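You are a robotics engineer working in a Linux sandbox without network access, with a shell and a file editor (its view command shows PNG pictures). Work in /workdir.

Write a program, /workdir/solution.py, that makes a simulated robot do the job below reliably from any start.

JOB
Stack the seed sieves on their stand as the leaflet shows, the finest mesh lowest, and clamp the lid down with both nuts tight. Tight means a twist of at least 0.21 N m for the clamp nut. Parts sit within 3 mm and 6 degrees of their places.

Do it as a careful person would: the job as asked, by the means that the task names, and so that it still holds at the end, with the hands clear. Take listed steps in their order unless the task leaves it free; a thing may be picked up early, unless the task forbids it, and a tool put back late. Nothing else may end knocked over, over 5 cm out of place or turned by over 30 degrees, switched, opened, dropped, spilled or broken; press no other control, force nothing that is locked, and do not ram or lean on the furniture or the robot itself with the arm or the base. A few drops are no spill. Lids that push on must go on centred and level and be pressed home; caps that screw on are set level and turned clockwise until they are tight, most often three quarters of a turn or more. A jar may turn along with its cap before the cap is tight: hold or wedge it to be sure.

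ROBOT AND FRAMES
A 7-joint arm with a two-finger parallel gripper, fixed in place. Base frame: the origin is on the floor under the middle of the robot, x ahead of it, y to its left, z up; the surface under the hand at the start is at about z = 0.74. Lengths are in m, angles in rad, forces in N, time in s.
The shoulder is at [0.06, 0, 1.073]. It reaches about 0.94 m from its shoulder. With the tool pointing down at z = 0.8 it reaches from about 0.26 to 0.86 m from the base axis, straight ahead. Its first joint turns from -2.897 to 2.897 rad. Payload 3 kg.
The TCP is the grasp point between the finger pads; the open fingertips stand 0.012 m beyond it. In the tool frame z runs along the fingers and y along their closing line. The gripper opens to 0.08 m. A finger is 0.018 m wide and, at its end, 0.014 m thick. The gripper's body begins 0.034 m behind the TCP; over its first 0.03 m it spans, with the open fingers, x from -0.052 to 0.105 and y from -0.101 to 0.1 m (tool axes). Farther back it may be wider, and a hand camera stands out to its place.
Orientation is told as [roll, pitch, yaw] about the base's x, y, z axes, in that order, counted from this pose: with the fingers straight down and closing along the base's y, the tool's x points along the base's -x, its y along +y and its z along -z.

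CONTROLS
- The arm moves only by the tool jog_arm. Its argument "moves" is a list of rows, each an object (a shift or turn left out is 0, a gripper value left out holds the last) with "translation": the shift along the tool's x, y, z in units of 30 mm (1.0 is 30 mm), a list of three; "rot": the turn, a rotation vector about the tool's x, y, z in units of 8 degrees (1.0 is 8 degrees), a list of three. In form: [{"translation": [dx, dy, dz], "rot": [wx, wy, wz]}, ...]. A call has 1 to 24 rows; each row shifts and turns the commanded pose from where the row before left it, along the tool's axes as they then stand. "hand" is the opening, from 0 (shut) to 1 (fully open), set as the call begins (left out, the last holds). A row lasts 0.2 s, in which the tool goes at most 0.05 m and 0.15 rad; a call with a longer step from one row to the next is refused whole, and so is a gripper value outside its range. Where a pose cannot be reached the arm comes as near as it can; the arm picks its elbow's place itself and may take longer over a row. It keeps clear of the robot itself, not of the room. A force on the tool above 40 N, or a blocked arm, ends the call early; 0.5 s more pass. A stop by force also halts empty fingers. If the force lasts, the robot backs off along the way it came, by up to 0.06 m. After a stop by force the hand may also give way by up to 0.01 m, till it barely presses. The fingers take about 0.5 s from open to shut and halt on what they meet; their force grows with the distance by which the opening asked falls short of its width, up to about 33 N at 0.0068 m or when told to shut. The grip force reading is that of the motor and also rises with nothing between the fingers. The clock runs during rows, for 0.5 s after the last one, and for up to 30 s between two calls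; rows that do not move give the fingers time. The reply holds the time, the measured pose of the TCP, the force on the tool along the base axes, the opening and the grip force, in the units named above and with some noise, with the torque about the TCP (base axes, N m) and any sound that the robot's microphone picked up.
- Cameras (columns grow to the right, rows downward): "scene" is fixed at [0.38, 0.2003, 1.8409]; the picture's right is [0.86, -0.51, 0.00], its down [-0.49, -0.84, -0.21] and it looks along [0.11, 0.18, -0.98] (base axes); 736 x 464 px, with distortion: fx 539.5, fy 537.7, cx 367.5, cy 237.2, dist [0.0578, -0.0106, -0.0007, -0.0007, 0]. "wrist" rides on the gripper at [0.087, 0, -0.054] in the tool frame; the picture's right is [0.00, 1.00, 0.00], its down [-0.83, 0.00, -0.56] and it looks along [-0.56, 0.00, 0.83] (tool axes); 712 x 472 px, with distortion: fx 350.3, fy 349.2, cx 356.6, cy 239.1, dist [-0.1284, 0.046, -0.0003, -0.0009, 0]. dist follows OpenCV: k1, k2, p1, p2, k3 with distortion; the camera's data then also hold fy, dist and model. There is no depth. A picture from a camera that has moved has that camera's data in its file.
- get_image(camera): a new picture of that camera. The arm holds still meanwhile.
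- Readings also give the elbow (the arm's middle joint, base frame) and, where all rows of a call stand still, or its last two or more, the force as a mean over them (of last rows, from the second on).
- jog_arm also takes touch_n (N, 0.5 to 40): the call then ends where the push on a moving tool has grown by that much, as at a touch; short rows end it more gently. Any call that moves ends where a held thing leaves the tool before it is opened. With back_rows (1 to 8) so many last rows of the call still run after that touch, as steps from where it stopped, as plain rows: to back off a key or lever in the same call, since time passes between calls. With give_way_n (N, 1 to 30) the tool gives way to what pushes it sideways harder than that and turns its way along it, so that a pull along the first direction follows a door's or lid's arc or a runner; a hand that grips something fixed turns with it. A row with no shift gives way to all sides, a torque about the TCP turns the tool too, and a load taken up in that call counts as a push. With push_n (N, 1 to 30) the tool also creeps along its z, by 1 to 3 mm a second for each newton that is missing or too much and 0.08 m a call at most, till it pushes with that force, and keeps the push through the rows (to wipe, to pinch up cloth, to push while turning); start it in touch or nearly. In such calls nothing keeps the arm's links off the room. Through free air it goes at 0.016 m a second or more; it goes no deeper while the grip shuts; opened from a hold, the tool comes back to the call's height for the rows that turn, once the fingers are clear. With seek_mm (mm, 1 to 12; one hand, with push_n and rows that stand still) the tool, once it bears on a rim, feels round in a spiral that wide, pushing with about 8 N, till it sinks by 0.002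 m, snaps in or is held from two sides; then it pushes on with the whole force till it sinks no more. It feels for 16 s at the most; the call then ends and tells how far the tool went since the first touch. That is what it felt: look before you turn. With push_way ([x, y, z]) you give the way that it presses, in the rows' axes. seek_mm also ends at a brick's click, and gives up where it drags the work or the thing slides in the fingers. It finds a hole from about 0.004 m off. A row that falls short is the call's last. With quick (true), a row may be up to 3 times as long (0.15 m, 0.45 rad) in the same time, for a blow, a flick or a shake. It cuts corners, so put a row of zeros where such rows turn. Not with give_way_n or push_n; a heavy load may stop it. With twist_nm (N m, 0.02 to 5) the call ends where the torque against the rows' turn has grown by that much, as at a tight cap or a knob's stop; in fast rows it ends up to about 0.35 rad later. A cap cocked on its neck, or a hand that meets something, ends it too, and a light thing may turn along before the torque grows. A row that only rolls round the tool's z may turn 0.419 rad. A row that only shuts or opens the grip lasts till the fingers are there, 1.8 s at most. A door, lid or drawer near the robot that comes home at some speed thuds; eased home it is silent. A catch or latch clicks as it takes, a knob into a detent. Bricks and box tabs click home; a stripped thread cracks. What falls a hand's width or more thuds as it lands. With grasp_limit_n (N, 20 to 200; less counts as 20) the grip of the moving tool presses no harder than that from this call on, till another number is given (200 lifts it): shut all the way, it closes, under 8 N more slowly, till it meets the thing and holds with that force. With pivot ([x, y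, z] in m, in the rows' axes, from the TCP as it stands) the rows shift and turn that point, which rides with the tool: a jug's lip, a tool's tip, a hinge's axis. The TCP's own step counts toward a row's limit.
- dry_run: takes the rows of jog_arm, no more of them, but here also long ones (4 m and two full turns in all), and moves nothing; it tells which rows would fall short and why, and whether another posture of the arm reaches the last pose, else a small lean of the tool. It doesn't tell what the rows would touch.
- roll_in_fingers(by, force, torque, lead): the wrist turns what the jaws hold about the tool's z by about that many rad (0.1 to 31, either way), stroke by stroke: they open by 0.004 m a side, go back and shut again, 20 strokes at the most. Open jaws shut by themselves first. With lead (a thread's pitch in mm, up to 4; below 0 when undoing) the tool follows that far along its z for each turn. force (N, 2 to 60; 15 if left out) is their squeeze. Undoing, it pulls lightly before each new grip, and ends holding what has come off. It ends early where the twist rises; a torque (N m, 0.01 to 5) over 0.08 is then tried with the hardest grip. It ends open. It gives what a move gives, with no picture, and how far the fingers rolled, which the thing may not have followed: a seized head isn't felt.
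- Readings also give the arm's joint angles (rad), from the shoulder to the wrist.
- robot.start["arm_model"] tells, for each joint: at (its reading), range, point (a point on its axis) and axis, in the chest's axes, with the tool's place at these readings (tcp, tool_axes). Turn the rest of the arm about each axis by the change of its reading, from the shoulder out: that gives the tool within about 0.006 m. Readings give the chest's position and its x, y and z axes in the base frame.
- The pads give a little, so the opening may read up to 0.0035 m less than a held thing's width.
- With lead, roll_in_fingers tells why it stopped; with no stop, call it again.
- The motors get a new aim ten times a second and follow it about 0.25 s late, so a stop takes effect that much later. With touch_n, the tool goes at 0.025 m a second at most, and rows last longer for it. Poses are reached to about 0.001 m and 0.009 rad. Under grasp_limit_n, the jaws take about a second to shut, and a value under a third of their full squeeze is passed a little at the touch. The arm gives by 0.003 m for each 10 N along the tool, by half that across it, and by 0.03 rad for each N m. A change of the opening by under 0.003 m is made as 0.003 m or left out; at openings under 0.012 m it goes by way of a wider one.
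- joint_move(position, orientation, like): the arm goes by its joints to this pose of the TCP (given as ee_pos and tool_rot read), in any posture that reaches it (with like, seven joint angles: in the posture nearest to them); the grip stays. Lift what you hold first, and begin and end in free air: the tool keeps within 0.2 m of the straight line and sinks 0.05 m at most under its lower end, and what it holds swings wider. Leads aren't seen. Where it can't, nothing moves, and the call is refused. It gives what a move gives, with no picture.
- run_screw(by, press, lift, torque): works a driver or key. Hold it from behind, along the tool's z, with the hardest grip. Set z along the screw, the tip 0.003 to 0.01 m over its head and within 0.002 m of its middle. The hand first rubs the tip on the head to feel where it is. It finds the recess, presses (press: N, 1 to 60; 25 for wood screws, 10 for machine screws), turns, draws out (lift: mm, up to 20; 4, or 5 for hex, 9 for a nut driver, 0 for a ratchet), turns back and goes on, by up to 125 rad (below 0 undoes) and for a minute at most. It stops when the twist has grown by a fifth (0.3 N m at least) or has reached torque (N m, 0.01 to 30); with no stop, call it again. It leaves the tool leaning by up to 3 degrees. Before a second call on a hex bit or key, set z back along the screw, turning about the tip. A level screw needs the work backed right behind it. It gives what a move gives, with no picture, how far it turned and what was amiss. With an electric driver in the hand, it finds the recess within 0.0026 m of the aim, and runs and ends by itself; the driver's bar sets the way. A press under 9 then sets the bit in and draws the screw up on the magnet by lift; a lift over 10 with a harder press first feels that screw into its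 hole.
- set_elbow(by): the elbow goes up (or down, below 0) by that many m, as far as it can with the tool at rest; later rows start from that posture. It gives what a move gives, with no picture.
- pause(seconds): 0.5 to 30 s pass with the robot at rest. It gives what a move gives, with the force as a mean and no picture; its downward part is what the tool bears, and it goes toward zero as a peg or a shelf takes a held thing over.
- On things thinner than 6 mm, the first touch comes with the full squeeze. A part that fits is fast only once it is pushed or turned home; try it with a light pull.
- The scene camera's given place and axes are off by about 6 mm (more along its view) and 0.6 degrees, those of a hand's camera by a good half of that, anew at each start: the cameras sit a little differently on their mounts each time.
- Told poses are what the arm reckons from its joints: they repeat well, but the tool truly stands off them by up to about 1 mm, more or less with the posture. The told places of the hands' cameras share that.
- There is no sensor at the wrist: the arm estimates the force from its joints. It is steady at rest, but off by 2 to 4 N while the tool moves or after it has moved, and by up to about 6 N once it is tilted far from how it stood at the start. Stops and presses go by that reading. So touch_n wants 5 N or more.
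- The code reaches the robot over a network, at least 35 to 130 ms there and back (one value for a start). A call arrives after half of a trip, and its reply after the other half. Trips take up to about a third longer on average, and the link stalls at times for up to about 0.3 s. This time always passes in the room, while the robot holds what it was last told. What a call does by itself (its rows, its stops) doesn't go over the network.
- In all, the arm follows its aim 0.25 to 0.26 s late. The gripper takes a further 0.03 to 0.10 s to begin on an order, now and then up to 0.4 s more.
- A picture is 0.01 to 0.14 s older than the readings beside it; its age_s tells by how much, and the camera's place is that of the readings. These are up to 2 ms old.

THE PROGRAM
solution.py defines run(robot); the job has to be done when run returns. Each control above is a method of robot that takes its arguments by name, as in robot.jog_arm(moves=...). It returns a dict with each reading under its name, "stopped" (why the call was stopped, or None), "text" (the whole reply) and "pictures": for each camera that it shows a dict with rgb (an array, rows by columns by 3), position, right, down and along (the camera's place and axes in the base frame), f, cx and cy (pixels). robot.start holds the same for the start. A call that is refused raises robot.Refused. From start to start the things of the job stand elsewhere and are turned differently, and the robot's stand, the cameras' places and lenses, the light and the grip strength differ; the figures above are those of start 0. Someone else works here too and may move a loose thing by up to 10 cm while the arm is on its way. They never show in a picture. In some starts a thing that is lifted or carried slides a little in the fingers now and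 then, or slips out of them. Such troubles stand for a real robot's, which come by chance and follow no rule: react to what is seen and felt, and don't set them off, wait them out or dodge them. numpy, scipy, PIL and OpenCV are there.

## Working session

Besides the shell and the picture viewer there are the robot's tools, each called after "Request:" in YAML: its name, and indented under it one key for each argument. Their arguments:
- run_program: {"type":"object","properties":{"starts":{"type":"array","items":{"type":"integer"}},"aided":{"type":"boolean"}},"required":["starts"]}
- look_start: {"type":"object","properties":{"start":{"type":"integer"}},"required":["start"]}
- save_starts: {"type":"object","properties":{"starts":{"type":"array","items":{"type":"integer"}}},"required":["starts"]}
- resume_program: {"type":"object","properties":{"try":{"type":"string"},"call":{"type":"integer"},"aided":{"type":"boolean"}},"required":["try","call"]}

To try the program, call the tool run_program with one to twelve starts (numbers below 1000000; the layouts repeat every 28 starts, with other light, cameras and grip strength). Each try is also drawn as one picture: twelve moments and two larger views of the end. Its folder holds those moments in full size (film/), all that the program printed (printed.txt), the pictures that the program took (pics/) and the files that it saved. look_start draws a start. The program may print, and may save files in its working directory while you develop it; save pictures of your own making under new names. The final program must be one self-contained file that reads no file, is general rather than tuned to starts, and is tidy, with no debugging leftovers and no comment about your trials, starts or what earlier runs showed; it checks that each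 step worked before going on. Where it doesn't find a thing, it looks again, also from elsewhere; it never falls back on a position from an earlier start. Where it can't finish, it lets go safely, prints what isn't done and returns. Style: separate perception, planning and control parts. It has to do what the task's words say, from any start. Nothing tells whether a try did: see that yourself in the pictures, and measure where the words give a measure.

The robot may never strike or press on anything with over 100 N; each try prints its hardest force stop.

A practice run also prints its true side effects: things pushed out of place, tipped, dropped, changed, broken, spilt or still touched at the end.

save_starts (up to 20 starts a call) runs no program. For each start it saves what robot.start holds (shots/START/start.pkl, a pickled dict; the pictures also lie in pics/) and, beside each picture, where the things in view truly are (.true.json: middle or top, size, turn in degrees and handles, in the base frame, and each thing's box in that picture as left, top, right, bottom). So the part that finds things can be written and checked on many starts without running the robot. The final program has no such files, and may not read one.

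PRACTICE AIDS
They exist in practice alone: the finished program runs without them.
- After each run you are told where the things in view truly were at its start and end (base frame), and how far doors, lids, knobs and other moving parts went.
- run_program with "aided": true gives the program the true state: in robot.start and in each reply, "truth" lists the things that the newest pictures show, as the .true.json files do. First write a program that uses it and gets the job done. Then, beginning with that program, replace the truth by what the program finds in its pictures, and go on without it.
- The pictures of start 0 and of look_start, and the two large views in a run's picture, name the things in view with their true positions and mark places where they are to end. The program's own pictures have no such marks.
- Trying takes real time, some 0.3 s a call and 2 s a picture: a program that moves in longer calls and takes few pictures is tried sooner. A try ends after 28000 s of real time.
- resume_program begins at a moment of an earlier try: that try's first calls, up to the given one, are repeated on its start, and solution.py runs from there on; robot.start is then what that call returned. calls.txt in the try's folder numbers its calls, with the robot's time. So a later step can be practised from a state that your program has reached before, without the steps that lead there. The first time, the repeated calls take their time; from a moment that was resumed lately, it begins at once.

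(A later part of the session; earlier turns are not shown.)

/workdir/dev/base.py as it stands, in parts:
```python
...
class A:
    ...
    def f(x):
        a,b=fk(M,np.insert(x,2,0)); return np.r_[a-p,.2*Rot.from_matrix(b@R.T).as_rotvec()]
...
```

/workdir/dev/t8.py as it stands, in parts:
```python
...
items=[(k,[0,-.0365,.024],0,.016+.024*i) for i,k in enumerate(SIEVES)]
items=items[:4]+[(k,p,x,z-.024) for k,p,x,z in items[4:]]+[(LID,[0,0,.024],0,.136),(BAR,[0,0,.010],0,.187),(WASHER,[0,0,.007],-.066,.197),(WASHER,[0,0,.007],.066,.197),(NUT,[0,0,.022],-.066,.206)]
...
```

```bash
cd /workdir && cat src/e_detect.py; cat dev/lib.py dev/load.py dev/ed.py
```

```text
def tone(rgb):
    """Colour as two log ratios, which shade leaves alone, and a log brightness."""
    logs = np.log(np.clip(rgb, 0, None) + np.float32(10))
    return np.stack([logs[..., 0] - logs[..., 1], logs[..., 1] - logs[..., 2], logs.mean(-1)], -1)


def likeness(rgb, colour):
    """From 0 to 1: how like this colour these pixels are."""
    wanted = tone(colour)
    gap = tone(rgb) - wanted
    hue_gap = length(gap[..., :2]) / (0.09 + 0.25 * length(wanted[:2]))
    return np.exp(-0.5 * (hue_gap ** 2 + (gap[..., 2] / 0.35) ** 2)).astype(np.float32)


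def balance(camera, views):
    """Set the colour gains so that the table's wood has its usual colour."""
    pixels = np.vstack([view.smooth[::6, ::6].reshape(-1, 3) for view in views])
    red, yellow, level = tone(pixels).T
    wood = (red > 0) & (red < 0.3) & (yellow > 0.1) & (yellow < 0.5) & (level > np.median(level) - 0.2)
    if wood.sum() > 100:
        camera.gains = (WOOD / np.median(pixels[wood], 0)).astype(np.float32)


def looks_right(body, views, screens=()):
    """Has a round thing the colours of its kind?"""
    kind, votes = body.kind, []
    if kind.patch is None:
        return True
    radius, z = kind.patch
    for view in views:
        own, around = (body.pose.out(circle((0, 0), r, z)[:, :3]) for r in (radius, 0.026))
        own = own[view.sees(own, [view.fingers, *screens])]
        if len(own) < 12:
            continue
        colour = np.median(view.colours(own), 0)
        if kind in SIEVES:
            nearest = min(SIEVES, key=lambda other: length((tone(other.colour) - tone(colour))[:2]))
            votes.append(nearest is kind and likeness(colour, kind.colour) > 0.03)
        elif kind is WASHER:
            votes.append(likeness(colour, kind.colour) > 0.08)
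        else:
            darker = np.percentile(tone(view.colours(around))[:, 2], 60) - tone(colour)[2]
            votes.append(darker > 0.3 and likeness(colour, kind.colour) > 0.02)
    return bool(votes) and np.mean(votes) >= 0.5


def best_apart(scores, places, count, apart):
    """Indices of the best scores, no two of them at places nearer than `apart`."""
    scores, chosen = scores.copy(), []
    while len(chosen) < count and len(scores) and scores.max() > 0.1:
        chosen.append(scores.argmax())
        scores[length(places - places[chosen[-1]]) < apart] = 0
    return chosen


def thinned(points, count):
    return points[np.linspace(0, len(points), count, endpoint=False).astype(int)]


def spot_round(kind, view, places, screens):
    """Poses at which the view may show a round thing: its colour is there, and so is its rim."""
    tint = cv2.dilate(likeness(view.smooth * view.camera.gains, kind.colour), np.ones((9, 9)))
    patch = thinned(circle((0, 0), *kind.patch), 8)[:, :3]
    places = places[sample(tint, view.project(places[:, None] + patch)).mean(1) > 0.15]
    if len(places):
        places = places[view.sees(places + UP * kind.height, screens)]
    if not len(places):
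        return []
    rim = thinned(kind.solids[0].outline(kind.solids[0].top), 28)
    fine = np.array(list(product(*[(-0.00225, -0.00075, 0.00075, 0.00225)] * 2, [0])))
    normals = view.edge_pixels(places[:, None] + rim[:, :3], rim[:, 3:])[1]
    scores = np.array([view.agreement(view.project(places[:, None] + (rim[:, :3] + step)), normals).mean(1) for step in fine])
    places = places + fine[scores.argmax(0)]
    return [Pose(places[i]) for i in best_apart(scores.max(0) - 0.12, places, 10, kind.radius)]


def spot_oblong(kind, views, places, yaws, screens, count=2):
    """Poses at which the views may show a straight-sided thing: its colour fills its outline and ends there."""
    margin = np.clip(0.06 * kind.radius, 0.005, 0.012)
    ring = np.vstack([thinned(kind.solids[0].border(grown), 28) for grown in (-margin, margin)])
    tints = [likeness(view.smooth * view.camera.gains, kind.colour) * view.inside for view in views]
    if kind is not LEAFLET:
        tops = places + UP * kind.solids[0].top
        fills = [sample(cv2.dilate(tint, np.ones((int(kind.radius ** 2 * 2000),) * 2)), view.project(tops))
                 * view.sees(tops, screens) for view, tint in zip(views, tints)]
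        places = places[np.max(fills, 0) > 0.55]
    if not len(places):
        return []
    scores = []
    for yaw in yaws:
        points = (places[:, None] + upright((0, 0, 0), yaw).out(ring)).astype(np.float32)
        pixels = [view.project(points) for view in views]
        seen = sum(sample(view.inside, at) for view, at in zip(views, pixels))
        shade = sum(sample(tint, at) for tint, at in zip(tints, pixels)) / seen.clip(1, None)
        scores.append(shade[:, :28].mean(1) - shade[:, 28:].mean(1))
    best = np.argmax(scores, 0)
    return [upright(places[i], yaws[best[i]]) for i in best_apart(np.max(scores, 0), places, count, kind.radius)]


def facing_robot(pose):
    """Of a level pose and its half turn, the one whose y points away from the robot."""
    return upright(pose.p, wrap(pose.yaw, bearing(pose.p) - np.pi / 2, np.pi))


class Scene:
    """What is known of the table: the stand with what is on it, the trays, the leaflet and the loose parts."""

    GOOD_MATCH = 0.27

    def __init__(self):
        self.stand = self.leaflet = None
        self.trays, self.loose = [], []

    def screens(self):
        return [body for body in (self.stand, self.leaflet) if body]

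    def obstacles(self, but=None):
        return [body for body in self.screens() + self.trays + self.loose if body is not but]

    def mount(self, kind, x, z):
        """Make a part that has been put on the stand part of the stand's shape."""
        solids = self.stand.kind.solids + tuple(solid.moved(x, z) for solid in kind.solids)
        self.stand = replace(self.stand, kind=replace(STAND, solids=solids))

    def on_ground(self, places, kind=None):
        """The places, each at the height at which a thing of this kind would lie there."""
        places = np.array(places, float, ndmin=2)
        places[:, 2] = TABLE_Z
        for tray in self.trays:
            local = tray.pose.into(places)[:, :2]
            places[(abs(local) < TRAY_HALF).all(1), 2] = TABLE_Z + TRAY_FLOOR
            overhang = {BAR: (0.05, 0), WASHER: (0.001, 0)}.get(kind)
            for riser in tray.kind.solids:
                if overhang and riser.top == RISER_TOP:
                    places[(abs(local - riser.at) < riser.half + overhang).all(1), 2] = TABLE_Z + RISER_TOP
        return places

    def find_stand(self, views):
        """Search the views for the stand; tell whether it was found."""
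        places = grid_round(np.r_[SHOULDER[:2], TABLE_Z], 0.85, 0.006)
        poses = spot_oblong(STAND, views, places[distance_out(places) > 0.3], np.arange(0, np.pi, 0.09), [], 3)
        kind = self.stand.kind if self.stand else STAND
        found = [fit(Body(kind, facing_robot(pose)), views, [0.004, 0.004, 0.002, 0, 0, 0.05], tries=4000) for pose in poses]
        best = max(found, key=lambda body: body.match, default=None)
        if best and best.match > 0.22:
            self.stand = best
        return self.stand is best and best is not None

    def find_surroundings(self, views):
        """Find the leaflet behind the stand and the two trays beside it."""
        stand = self.stand.pose.at_height(TABLE_Z)
        spread = [0.005, 0.005, 0, 0, 0, 0.025]
        places = grid_round(stand.out([0, 0.33, 0]), 0.2, 0.008)
        for pose in spot_oblong(LEAFLET, views, places, stand.yaw + np.arange(-0.45, 0.46, 0.04), [], 1):
            self.leaflet = fit(Body(LEAFLET, pose), views, spread, [self.stand])
        self.trays = []
        for kind, side in ((SIEVE_TRAY, -1), (PARTS_TRAY, 1)):
            places = grid_round(stand.out([side * 0.29, 0.03, 0]), 0.18, 0.008)
            for pose in spot_oblong(kind, views, places, stand.yaw + np.arange(-0.45, 0.46, 0.04), [], 1):
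                self.trays.append(fit(Body(kind, pose), views, spread, self.screens(), tries=3000))

    def detect(self, kind, views, near, radius):
        """The things of this kind that the views show lying within `radius` of a place, the clearest first."""
        places = grid_round(np.r_[near[:2], 0], radius, 0.006 if kind.patch else 0.004)
        places = self.on_ground(places[abs(distance_out(places) - 0.62) < 0.36], kind)
        screens = self.screens()
        if kind.patch:
            poses = [pose for view in views for pose in spot_round(kind, view, places, screens[1:])]
        else:
            poses = map(facing_robot, spot_oblong(kind, views, places, np.arange(0, np.pi, 0.06), screens))
        lean = {NUT: 0.15, WASHER: 0.0, BAR: 0.0}.get(kind, 0.02)
        spread = [0.002, 0.002, 0.001, lean, lean, 0 if kind.patch else 0.03]
        found = []
        for pose in poses:
            if any(length(pose.p - body.pose.p) < 0.003 for body in found) or not self.stands_free(Body(kind, pose), views):
                continue
            body = fit(Body(kind, pose), views, spread, screens)
            if body.match > self.GOOD_MATCH and self.stands_free(body, views):
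                found.append(body)
        found.sort(key=lambda body: -body.match)
        return [body for i, body in enumerate(found)
                if all(length(body.pose.p - better.pose.p) > 1.5 * kind.solids[0].half[1] for better in found[:i])]

    def stands_free(self, body, views):
        """Is a find in plain sight and of the right colours, so that it is no part of something else?"""
        rim = body.pose.out(body.kind.solids[0].border(0))
        shown = max(view.sees(rim, [view.fingers, *self.screens()]).mean() for view in views)
        larger = [other for other in (self.stand, *self.loose) if other.kind.radius > body.kind.radius + 0.005]
        inside = any(other.covers(body.pose.p) for other in larger)
        return shown > 0.6 and not inside and looks_right(body, views, self.screens())


import glob,sys,pickle,time
exec(compile(''.join(open(f).read() for f in sorted(glob.glob('/workdir/src/*.py'))),'/workdir/all.py','exec'))
open('/workdir/all.py','w').write(''.join(open(f).read() for f in sorted(glob.glob('/workdir/src/*.py'))))
from load import *
np.set_printoptions(suppress=True,linewidth=200)
def tile(view,bodies,screens=(),size=400,label='',gain=1.,box=None):
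    P=[]
    for b in bodies:
        e=visible_edges(b,view,[s for s in screens if s is not b]); P.append(view.project(b.pose.out(e[:,:3])))
    A=np.vstack(P) if box is None else np.array(box,float)
    if len(A)<2: A=np.array([[0,0],[792,520.]])
    lo=A.min(0)-8;hi=A.max(0)+8;k=size/(hi-lo).max(); lo=(lo+hi)/2-size/2/k
    im=cv2.warpAffine(view.image[...,::-1],np.array([[k,0,-lo[0]*k],[0,k,-lo[1]*k]]),(size,size),flags=cv2.INTER_CUBIC)
    im=(255*(im.clip(0,255)/255)**(1/gain)).astype('u1').copy()
    for p,c in zip(P,[(0,255,0),(0,0,255),(255,255,0),(255,0,255)]*9):
        for u in (p-lo)*k:
            if 0<=u[0]<size-1 and 0<=u[1]<size-1: im[int(u[1]):int(u[1])+2,int(u[0]):int(u[0])+2]=c
    cv2.putText(im,label,(3,12),0,.42,(0,255,255),1); return im
def sheet(T,cols=4,out='/workdir/v/m.png'):
    T=list(T)
    while len(T)%cols: T.append(T[0]*0)
    cv2.imwrite(out,np.vstack([np.hstack(T[i:i+cols]) for i in range(0,len(T),cols)]))
def mm(x): return np.round(np.asarray(x)*1e3,1)
NAMES={'sieve stand':STAND,'sieve lid':LID,'clamp bar':BAR,'steel washer':WASHER,'clamp nut':NUT,'clamp parts tray':PARTS_TRAY,'sieve tray':SIEVE_TRAY,'sieve leaflet':LEAFLET,**{k.name:k for k in SIEVES}}
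def true_body(x):
    k=NAMES[x['name']]; b=Body(k,upright([*x['centre'][:2],x['foot_top_z'][0] if not x['tilt'] else x['centre'][2]-k.height/2],np.radians(x['yaw']))); b.tilt=x['tilt']; return b
def survey(d):
    cam=Camera(); cam.mount=Pose(*pickle.load(open('/workdir/dev/mounts.pkl','rb'))[d])
    return [View(p,cam,.08) for p in pics(d)],[true_body(x) for x in truths(d)]
def dims(make,p,cases,free=None,rs=(4,3,2,1.5),dof=(0,1,2)):
    """cases: list of (pose, views, screens)"""
    free=free or list(p); p=dict(p); n=len(free); k=len(dof)
    x=np.r_[[p[f] for f in free],np.zeros(k*len(cases))]
    def bodies(x):
        kind=make({**p,**dict(zip(free,x))}); o=[]
        for i,c in enumerate(cases):
            d=np.zeros(6); d[list(dof)]=x[n+k*i:n+k*i+k]; o.append(Body(kind,Pose(c[0].p+d[:3],turn(d[3:])@c[0].R)))
        return o
    def alle(b,v): return np.vstack([s.edges(b.pose.into(v.eye.p)) for s in b.kind.solids])
    global circle,line
    oc,ol=circle,line
    def circle(centre,radius,z):
        a=np.linspace(0,2*np.pi,60,endpoint=False);c,s=np.cos(a),np.sin(a); return np.column_stack([centre[0]+radius*c,centre[1]+radius*s,0*a+z,-s,c,0*a])
    line=lambda a,b,n: ol(a,b,16)
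    for r in rs:
        F=[]
        for i,(b,c) in enumerate(zip(bodies(x),cases)):
            for v in c[1]:
                e=alle(b,v); m=v.sees(b.pose.out(e[:,:3]),[b,v.fingers,*c[2]])
                if m.sum()<12: continue
                px,nn=posed_edges(v,e[m],b.pose.p,b.pose.R); F.append((i,v,m,nn,*v.nearest_edges(px,nn,r)))
        def res(x):
            B=bodies(x); return np.concatenate([((v.project(B[i].pose.out(alle(B[i],v)[m,:3]))-px)*nn).sum(1)*w for i,v,m,nn,px,w in F])
        s=least_squares(res,x,loss='cauchy',f_scale=r/4,x_scale=1e-3,max_nfev=15); x=s.x
    circle,line=oc,ol
    print({f:float(round(v*1e3,2)) for f,v in zip(free,x)},'poses',np.round(x[n:].reshape(-1,k)*1e3,2).tolist(),'res',np.median(abs(s.fun)).round(2))
    return bodies(x)
import json,glob,cv2,numpy as np
def pic(f):
    d=json.load(open(f[:-4]+'.json')); d['rgb']=np.ascontiguousarray(cv2.imread(f)[...,::-1]); d['file']=f; return d
def pics(d): return [pic(f) for f in sorted(glob.glob(d+'/pics/*_wrist.png'),key=lambda f:int(f.split('/')[-1].split('_')[0]))]
SURVEYS=sorted(glob.glob('/workdir/data/011_*'),key=lambda s:int(s.split('start')[1]))
def truths(d):
    T=json.load(open(d+'/truth.json')); o={}
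    for t in T:
        for x in (t['things'] if isinstance(t,dict) else t): o[x['name'],tuple(np.round(x['centre'],2))]=x
    return list(o.values())
class F:
    def __init__(s,n): s.n='/workdir/src/'+n; s.s=open(s.n).read()
    def rep(s,a,b):
        assert s.s.count(a)==1,(s.s.count(a),a); s.s=s.s.replace(a,b); s.save(); return s
    def cut(s,a,b,new):
        assert s.s.count(a)==1,(s.s.count(a),a); i=s.s.index(a); j=s.s.index(b,i+1) if b else len(s.s); s.s=s.s[:i]+new+s.s[j:]; s.save(); return s
    def save(s): open(s.n,'w').write(s.s)
```

```bash
cd /workdir && cat dev/base.py dev/e5.py dev/e7.py dev/t5.py dev/t8.py; python3 - <<'E'
import pickle
s=pickle.load(open('shots/0/start.pkl','rb'))
for k,v in s.items():
    if k!='pictures': print(k, str(v)[:1500])
E
```

```text
import numpy as np, cv2
from scipy.spatial.transform import Rotation as Rot
R0=np.diag([-1.,1,-1])
def Rz(a): return Rot.from_rotvec([0,0,a]).as_matrix()
def Ry(a): return Rot.from_rotvec([0,a,0]).as_matrix()
def Rx(a): return Rot.from_rotvec([a,0,0]).as_matrix()
def rpy2R(r): return Rot.from_euler('xyz',r).as_matrix()@R0
def R2rpy(R): return Rot.from_matrix(R@R0.T).as_euler('xyz')
def tool(yaw,pitch=0,roll=0): return Rz(yaw)@Ry(pitch)@Rx(roll)@R0
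class A:
    def __init__(s,robot):
        s.r=robot; s.upd(robot.start); s.sync()
    def upd(s,d):
        s.d=d
        if 'ee_pos' in d: s.p=np.array(d['ee_pos']); s.R=rpy2R(d['tool_rot'])
        return d
    def sync(s): s.cp=s.p.copy(); s.cR=s.R.copy()
    def rows(s,p,R,step=.045,ang=.14,n=None):
        p0,Ra=s.cp,s.cR
        rv=Rot.from_matrix(Ra.T@R).as_rotvec()
        n=n or max(1,int(np.ceil(max(np.linalg.norm(p-p0)/step,np.linalg.norm(rv)/ang))))
        out=[];Rc=Ra
        for i in range(n):
            out.append({'translation':(Rc.T@(p-p0)/n/.03).tolist(),'rot':(rv/n/np.radians(8)).tolist()})
            Rc=Rc@Rot.from_rotvec(rv/n).as_matrix()
        return out
    def go(s,p,R=None,step=.045,**k):
        p=np.array(p,float); R=s.cR if R is None else R
        rows=s.rows(p,R,step)
        for i in range(0,len(rows),24):
            d=s.upd(s.r.jog_arm(moves=rows[i:i+24],**k))
            if d['stopped']:
                s.sync(); return d
        s.cp,s.cR=p,R
        return d
    def hand(s,w,n=3,**k):
        return s.upd(s.r.jog_arm(moves=[{}]*n,hand=w/.08,**k))
    def pic(s,c='wrist'):
        return s.r.get_image(camera=c)
def truth(d,name):
    t=d['truth']
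    if isinstance(t,dict): t=t['things']
    return [x for x in t if x['name']==name]
from scipy.optimize import least_squares
def fk(M,q):
    R=np.eye(3);t=np.zeros(3)
    for a,p,d in zip(np.array(M['axis']),np.array(M['point']),q-np.array(M['at'])):
        Q=Rot.from_rotvec(a*d).as_matrix(); t=t+R@(p-Q@p); R=R@Q
    return R@M['tcp']+t+[0,0,1.073],R@np.array(M['tool_axes']).T
def ik(M,p,R):
    az=np.arctan2(p[1],p[0]-.06); y=np.arctan2(-R[1,0],-R[0,0]); j7=(az-y+.785+np.pi)%(2*np.pi)-np.pi-.785
    def f(x):
        a,b=fk(M,np.insert(x,2,0)); return np.r_[a-p,.2*Rot.from_matrix(b@R.T).as_rotvec()]
    r=least_squares(f,[az,.3,1.9,0,.9,j7]); return np.insert(r.x,2,0)
def short(d): return ' '.join(f"{k}={d[k]}" for k in('time','ee_pos','tool_rot','ft_force','torque','width','grasp_force','stopped') if k in d)+' '+' | '.join(l for l in d['text'].split('\n') if l.split(':')[0] not in('time','ee_pos','tool_rot','ft_force','torque','width','grasp_force','joint angles','elbow','chest position','chest axes',"joints allow a turn about the tool's z of"))
class B(A):
    def go(s,p,R=None,step=.045,**k):
        R=s.cR if R is None else R
        s.sync(); d=A.go(s,p,R,step,**k); s.cR=R; return d
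    def jm(s,p,R):
        p=np.array(p,float);q=ik(s.r.start['arm_model'],p,R)
        d=s.upd(s.r.joint_move(position=p.tolist(),orientation=R2rpy(R).tolist(),like=q.tolist())); s.cR=R
        print('jm',q.round(2),d['joint angles'],d['time']); return d
    def fine(s,p,R=None):
        for i in range(4):
            s.go(p,R); e=s.p-p; print('   err',(e*1e3).round(2),(Rot.from_matrix(s.R@s.cR.T).as_rotvec()*1e3).round(1))
            if np.linalg.norm(e)<.00025: break
class C(A):
    def jm(s,p,R):
        p=np.array(p,float);q=ik(s.r.start['arm_model'],p,R)
        d=s.upd(s.r.joint_move(position=p.tolist(),orientation=R2rpy(R).tolist(),like=q.tolist())); s.cR=R; s.cp=p
        return d
    def see(s,nm):
        d=s.pic(); print('   TRUE',[(x['name'],x['centre'],x['yaw'],x['tilt']) for n in (nm,'sieve stand') for x in truth(d,n)])
def run(robot):
    a=C(robot)
    c=np.array([.59847,.20677,0]); F=-1.21878+np.pi/2; Z=np.array([0,0,1.])
    f=Rz(F)[:,0]; l=Rz(F)[:,1]
    def pick(nm,p,R,z,w,back=0):
        a.jm(p+Z*1.03-back,R)
        print(nm,'over',short(a.go(p+Z*(z+.04),R,hand=w/.08))); a.see(nm)
        print('down',short(a.go(p+Z*z,R,touch_n=8)))
        print('shut',short(a.hand(0,4))); a.see(nm)
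        print('up',short(a.go(p+Z*(z+.05),R,step=.015))); a.see(nm)
        a.go(p+Z*1.03-back)
    def place(nm,p,R,z,w,h=.02):
        a.jm(p+Z*1.03,R)
        print('in',short(a.go(p+Z*(z+h),R,touch_n=7))); a.see(nm)
        print('set',short(a.go(p+Z*(z-.004),R,step=.002,touch_n=6)))
        print('pause',short(a.upd(robot.pause(seconds=.5)))); a.see(nm)
        if w:
            print('open',short(a.hand(w,3))); a.see(nm)
            a.go(p+Z*(z+.05),R); a.see(nm)
            a.go(p+Z*1.03)
    for i,nm in enumerate(('catch pan','blue sieve','green sieve','yellow sieve','orange sieve','red sieve')):
        t=np.array(truth(robot.start,nm)[0]['centre']); t[2]=0
        az=np.arctan2(t[1],t[0]-.06); 
        g=az+(.8 if nm=='yellow sieve' else 0)
        tilt=.17 if nm=='orange sieve' else 0
        R=Rz(az)@Ry(-tilt)@Rz(-az)@tool(g+np.pi/2); p=t-Rz(g)[:,0]*.0365
        pick(nm,p,R,.769,.02,Rz(az)[:,0]*.25*tilt)
        place(nm,c-Rz(F+.1)[:,0]*.0365,tool(F+np.pi/2+.1),.786+.024*i-.006,.016)
    pick('sieve lid',np.array([.7222,-.0354,0]),tool(-.05),.769,.04)
    place('sieve lid',c,tool(F+.9),.925,.04)
    pick('clamp bar',np.array([.6537,-.1165,0]),tool(-1.3933+np.pi),.763,.045)
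    place('clamp bar',c,tool(F+np.pi/2),.938,.045,.035)
    for s,p in((1,[.734,-.1123,0]),(-1,[.7446,-.1713,0])):
        pick('steel washer',np.array(p),tool(-1.3933+np.pi/2),.760,.04)
        place('steel washer',c+s*.066*l,tool(F),.946,.04,.025)
    pick('clamp nut',np.array([.8585,-.0758,0]),tool(-.1,-.1),.755,.045,.04*f)
    place('clamp nut',c+.066*l,tool(F,-.1),.96,0,.02)
def run(robot):
    a=C(robot)
    c=np.array([.59847,.20677,0]); F=-1.21878+np.pi/2; Z=np.array([0,0,1.])
    f=Rz(F)[:,0]; l=Rz(F)[:,1]; p=c+.066*l; nm='clamp nut'
    def yaw(): return [(x['centre'][2],x['yaw']) for x in truth(a.pic(),nm)][0]
    a.hand(.04)
    a.go(p+Z*.9605,tool(F),step=.002)
    def turn(deg,n=1,**k):
        d=a.upd(robot.jog_arm(moves=[{'rot':[0,0,deg/n/8]}]*n,**k)); return (round(np.degrees(d['tool_rot'][2]),1),d['torque'][2],d['ft_force'][2],d['width'],d['stopped'])
    for i in range(5):
        print(a.hand(0,4)['width']); a.hand(.04); print('open',turn(-15,3))
    print('open cw',[turn(2) for i in range(5)])
    a.hand(0,4); print('free cw',[turn(2) for i in range(5)],yaw())
    d=a.upd(robot.roll_in_fingers(by=31,force=20,torque=.3,lead=1.25)); print(short(d),yaw())
    d=a.upd(robot.roll_in_fingers(by=31,force=20,torque=.3,lead=1.25)); print(short(d),yaw())
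    print('open ccw',[turn(-2) for i in range(3)])
    a.hand(0,4); print(yaw())
    for i in range(10): print('ccw',turn(-1.5),yaw())
    print(turn(-45,6),yaw())
    print(turn(20,6),yaw())
    for i in range(28): print('cw',turn(2.5),yaw())
    print(short(a.d))
from lib import *
for d in SURVEYS[int(sys.argv[1])::2]:
    V,B=survey(d); cam=V[0].camera; W=[V[i] for i in(1,2,5,6)]; balance(cam,W)
    sc=Scene(); t=time.time(); sc.find_stand(W); t1=time.time(); sc.find_surroundings(W); t2=time.time()
    def rep(b):
        o=min([x for x in B if x.kind is b.kind],key=lambda x:length(x.pose.p-b.pose.p))
        e=length(o.pose.out(UP*b.kind.height/2)-b.pose.out(UP*b.kind.height/2))
        return f"{e*1e3:.1f}/{b.match:.2f}"+(f"(t{np.degrees(b.pose.tilt):.0f}|{o.tilt})" if o.tilt or b.pose.tilt>.05 else '')
    s=[f"{b.kind.name[:6]} "+rep(b) for b in sc.obstacles()]
    s=[]
    for k in (LID,*SIEVES[::-1],BAR,WASHER,NUT):
        F=sc.detect(k,W,sc.stand.pose.p,.65); sc.loose+=F[:1+(k in(WASHER,NUT))]; s.append(k.name[:3]+' '+' '.join(rep(b) for b in F))
    print(d[-3:],f'{t1-t:.0f} {t2-t1:.0f} {time.time()-t2:.0f}s',', '.join(s))
from lib import *
cam=Camera(); X=np.array([-0.9,1.18,-3.97,-0.03,4.49,3.32])*1e-3
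cam.mount=(TOLD_MOUNT@Pose(X[:3],turn(X[3:]))).shifted([0,0,-.0006])
P=pics('../data/008')[1:]
sc=Scene(); sc.stand=Body(STAND,upright([.59847,.20677,.74],-1.21878)); S0=sc.stand.pose
items=[(k,[0,-.0365,.024],0,.016+.024*i) for i,k in enumerate(SIEVES)]
items=items[:4]+[(k,p,x,z-.024) for k,p,x,z in items[4:]]+[(LID,[0,0,.024],0,.136),(BAR,[0,0,.010],0,.187),(WASHER,[0,0,.007],-.066,.197),(WASHER,[0,0,.007],.066,.197),(NUT,[0,0,.022],-.066,.206)]
T=[]
for i,(k,p,x,z) in enumerate(items):
    if i==3: continue
    for j,nm in((1,'shut'),(2,'up'),(3,'hover'),(4,'set')):
        v=View(P[7*i+j],cam,k.grip); t=time.time()
        b=fit(Body(k,v.tool@Pose(p,TOOL_DOWN)),[v],[.002,.0004,.002,.02,.08,.02*(k is BAR)],[sc.stand] if j>2 else [],frame=v.tool)
        h=v.tool.inverse()@b.pose
        s=f'{k.name:12} {nm:6}{mm(h.p-p)} {mm(turn_vector(h.R@TOOL_DOWN))} {b.match:.2f} {time.time()-t:.1f}s'
        if j>2:
            st=fit(sc.stand,[v],[.0015,.0015,.001,0,0,.01],[b]); s+=f'  stand {mm(S0.into(st.pose.p))} {mm(st.pose.yaw-S0.yaw)} {st.match:.2f} off {mm(st.pose.into(b.pose.p)-[x,0,z])}'
        print(s)
        if j==3 and i!=2: T.append(tile(v,[b,st],[b,st],size=500,label=k.name,gain=1.5,box=[[200,130],[590,500]] if i>5 else [[100,100],[500,500]]))
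    sc.mount(k,x,z)
sheet(T[:3]+T[4:],3)
stopped None
text time: 0.0
ee_pos: [0.4093, 0.281, 1.0106]
tool_rot: [0.0, 0.0, 0.004]
ft_force: [0.0, 0.0, 0.0]
torque: [0.0, 0.0, 0.0]
width: 0.08
grasp_force: 0.0
joint angles: [0.674, -0.218, 0.003, 2.482, 0.0, 0.878, 0.674]
elbow: [0.0688, 0.008, 1.3991]
chest position: [0.0002, -0.0, 1.073]
chest axes: [[1.0, 0.0004, 0.0], [-0.0004, 1.0, 0.0], [0.0, 0.0, 1.0]]
time 0.0
ee_pos [0.4093, 0.281, 1.0106]
tool_rot [0.0, 0.0, 0.004]
ft_force [0.0, 0.0, 0.0]
torque [0.0, 0.0, 0.0]
width 0.08
grasp_force 0.0
joint angles [0.674, -0.218, 0.003, 2.482, 0.0, 0.878, 0.674]
elbow [0.0688, 0.008, 1.3991]
chest position [0.0002, -0.0, 1.073]
chest axes [[1.0, 0.0004, 0.0], [-0.0004, 1.0, 0.0], [0.0, 0.0, 1.0]]
arm_model {'at': [0.67335, -0.21799, 0.00419, 2.48133, 0.00017, 0.8786, 0.67405], 'range': [[-2.86234, 2.86234], [-1.72788, 1.72788], [-2.86234, 2.86234], [0.10472, 3.03687], [-2.86234, 2.86234], [-0.57596, 3.12414], [-3.64774, 2.07694]], 'point': [[0.06, 0.0, 0.0], [0.06, 0.0, 0.0], [0.0066, -0.0426, 0.3085], [0.0693, 0.0079, 0.3264], [0.3408, 0.226, 0.1447], [0.3408, 0.226, 0.1447], [0.4094, 0.281, 0.0376]], 'axis': [[0.0, 0.0, 1.0], [-0.6236, 0.7817, 0.0], [-0.169, -0.1348, 0.9763], [-0.6267, 0.7792, -0.0009], [0.6, 0.4819, -0.6385], [-0.6266, 0.7793, -0.0007], [0.0001, -0.0008, -1.0]], 'slides': [False, False, False, False, False, False, False], 'tcp': [0.4094, 0.281, -0.0624], 'tool_axes': [[-1.0, -0.0032, -0.0001], [-0.0032, 1.0, -0.0008], [0.0001, -0.0008, -1.0]]}
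```

View /workdir/start0/pics/000_scene.png

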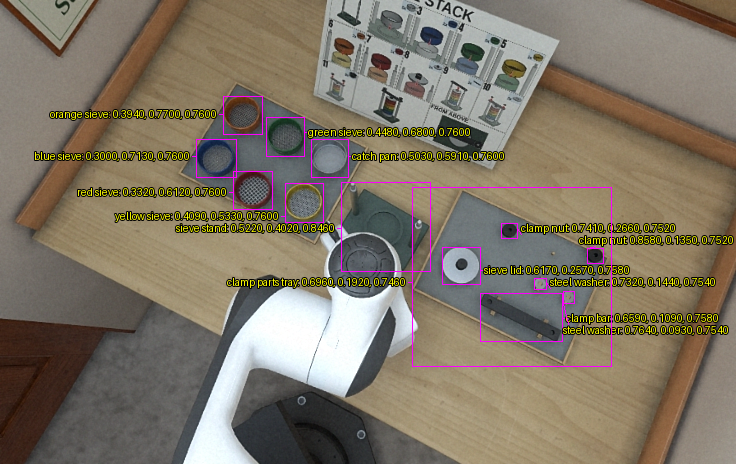

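View /workdir/start0/pics/000_wrist.png

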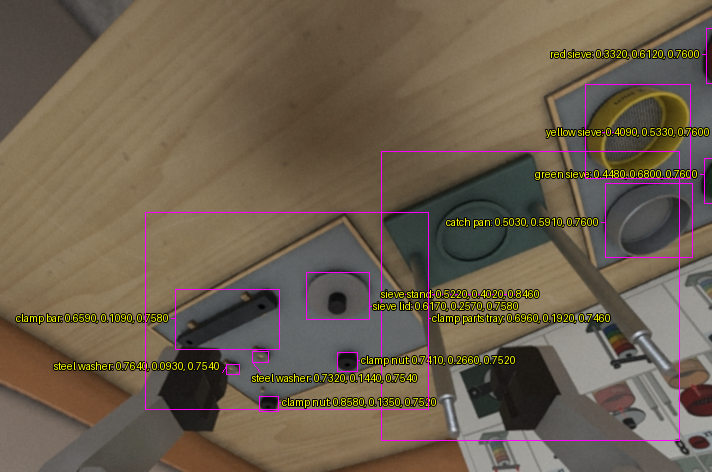

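```bash
cd /workdir && ls data/008/pics | grep png | head -80 | tr '\n' ' '; python3 - <<'E'
import glob,cv2,numpy as np
F=sorted(glob.glob('/workdir/data/008/pics/*_wrist.png'),key=lambda f:int(f.split('/')[-1].split('_')[0]))[1:]
sel=[0,3,7*2+3,7*6+3,7*7+3,7*8+0,7*8+3,7*10+0,7*10+3]
ims=[cv2.resize(cv2.imread(F[i]),None,fx=.75,fy=.75,interpolation=cv2.INTER_AREA) for i in sel]
cv2.imwrite('/workdir/v/m.png',np.vstack([np.hstack(ims[i:i+3]) for i in(0,3,6)]))
E
```

```text
000_scene.png 000_wrist.png 004_wrist.png 007_wrist.png 010_wrist.png 015_wrist.png 018_wrist.png 021_wrist.png 023_wrist.png 028_wrist.png 031_wrist.png 034_wrist.png 039_wrist.png 042_wrist.png 045_wrist.png 047_wrist.png 052_wrist.png 056_wrist.png 058_wrist.png 064_wrist.png 067_wrist.png 070_wrist.png 072_wrist.png 077_wrist.png 080_wrist.png 082_wrist.png 088_wrist.png 091_wrist.png 093_wrist.png 096_wrist.png 100_wrist.png 104_wrist.png 106_wrist.png 111_wrist.png 115_wrist.png 117_wrist.png 119_wrist.png 124_wrist.png 127_wrist.png 129_wrist.png 134_wrist.png 138_wrist.png 140_wrist.png 142_wrist.png 146_wrist.png 150_wrist.png 152_wrist.png 157_wrist.png 160_wrist.png 162_wrist.png 164_wrist.png 169_wrist.png 172_wrist.png 174_wrist.png 179_wrist.png 182_wrist.png 184_wrist.png 187_wrist.png 191_wrist.png 194_wrist.png 196_wrist.png 201_wrist.png 204_wrist.png 206_wrist.png 209_wrist.png 213_wrist.png 216_wrist.png 218_wrist.png 223_wrist.png 226_wrist.png 228_wrist.png 230_wrist.png 234_wrist.png 238_wrist.png 240_wrist.png 244_wrist.png 247_wrist.png 
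```

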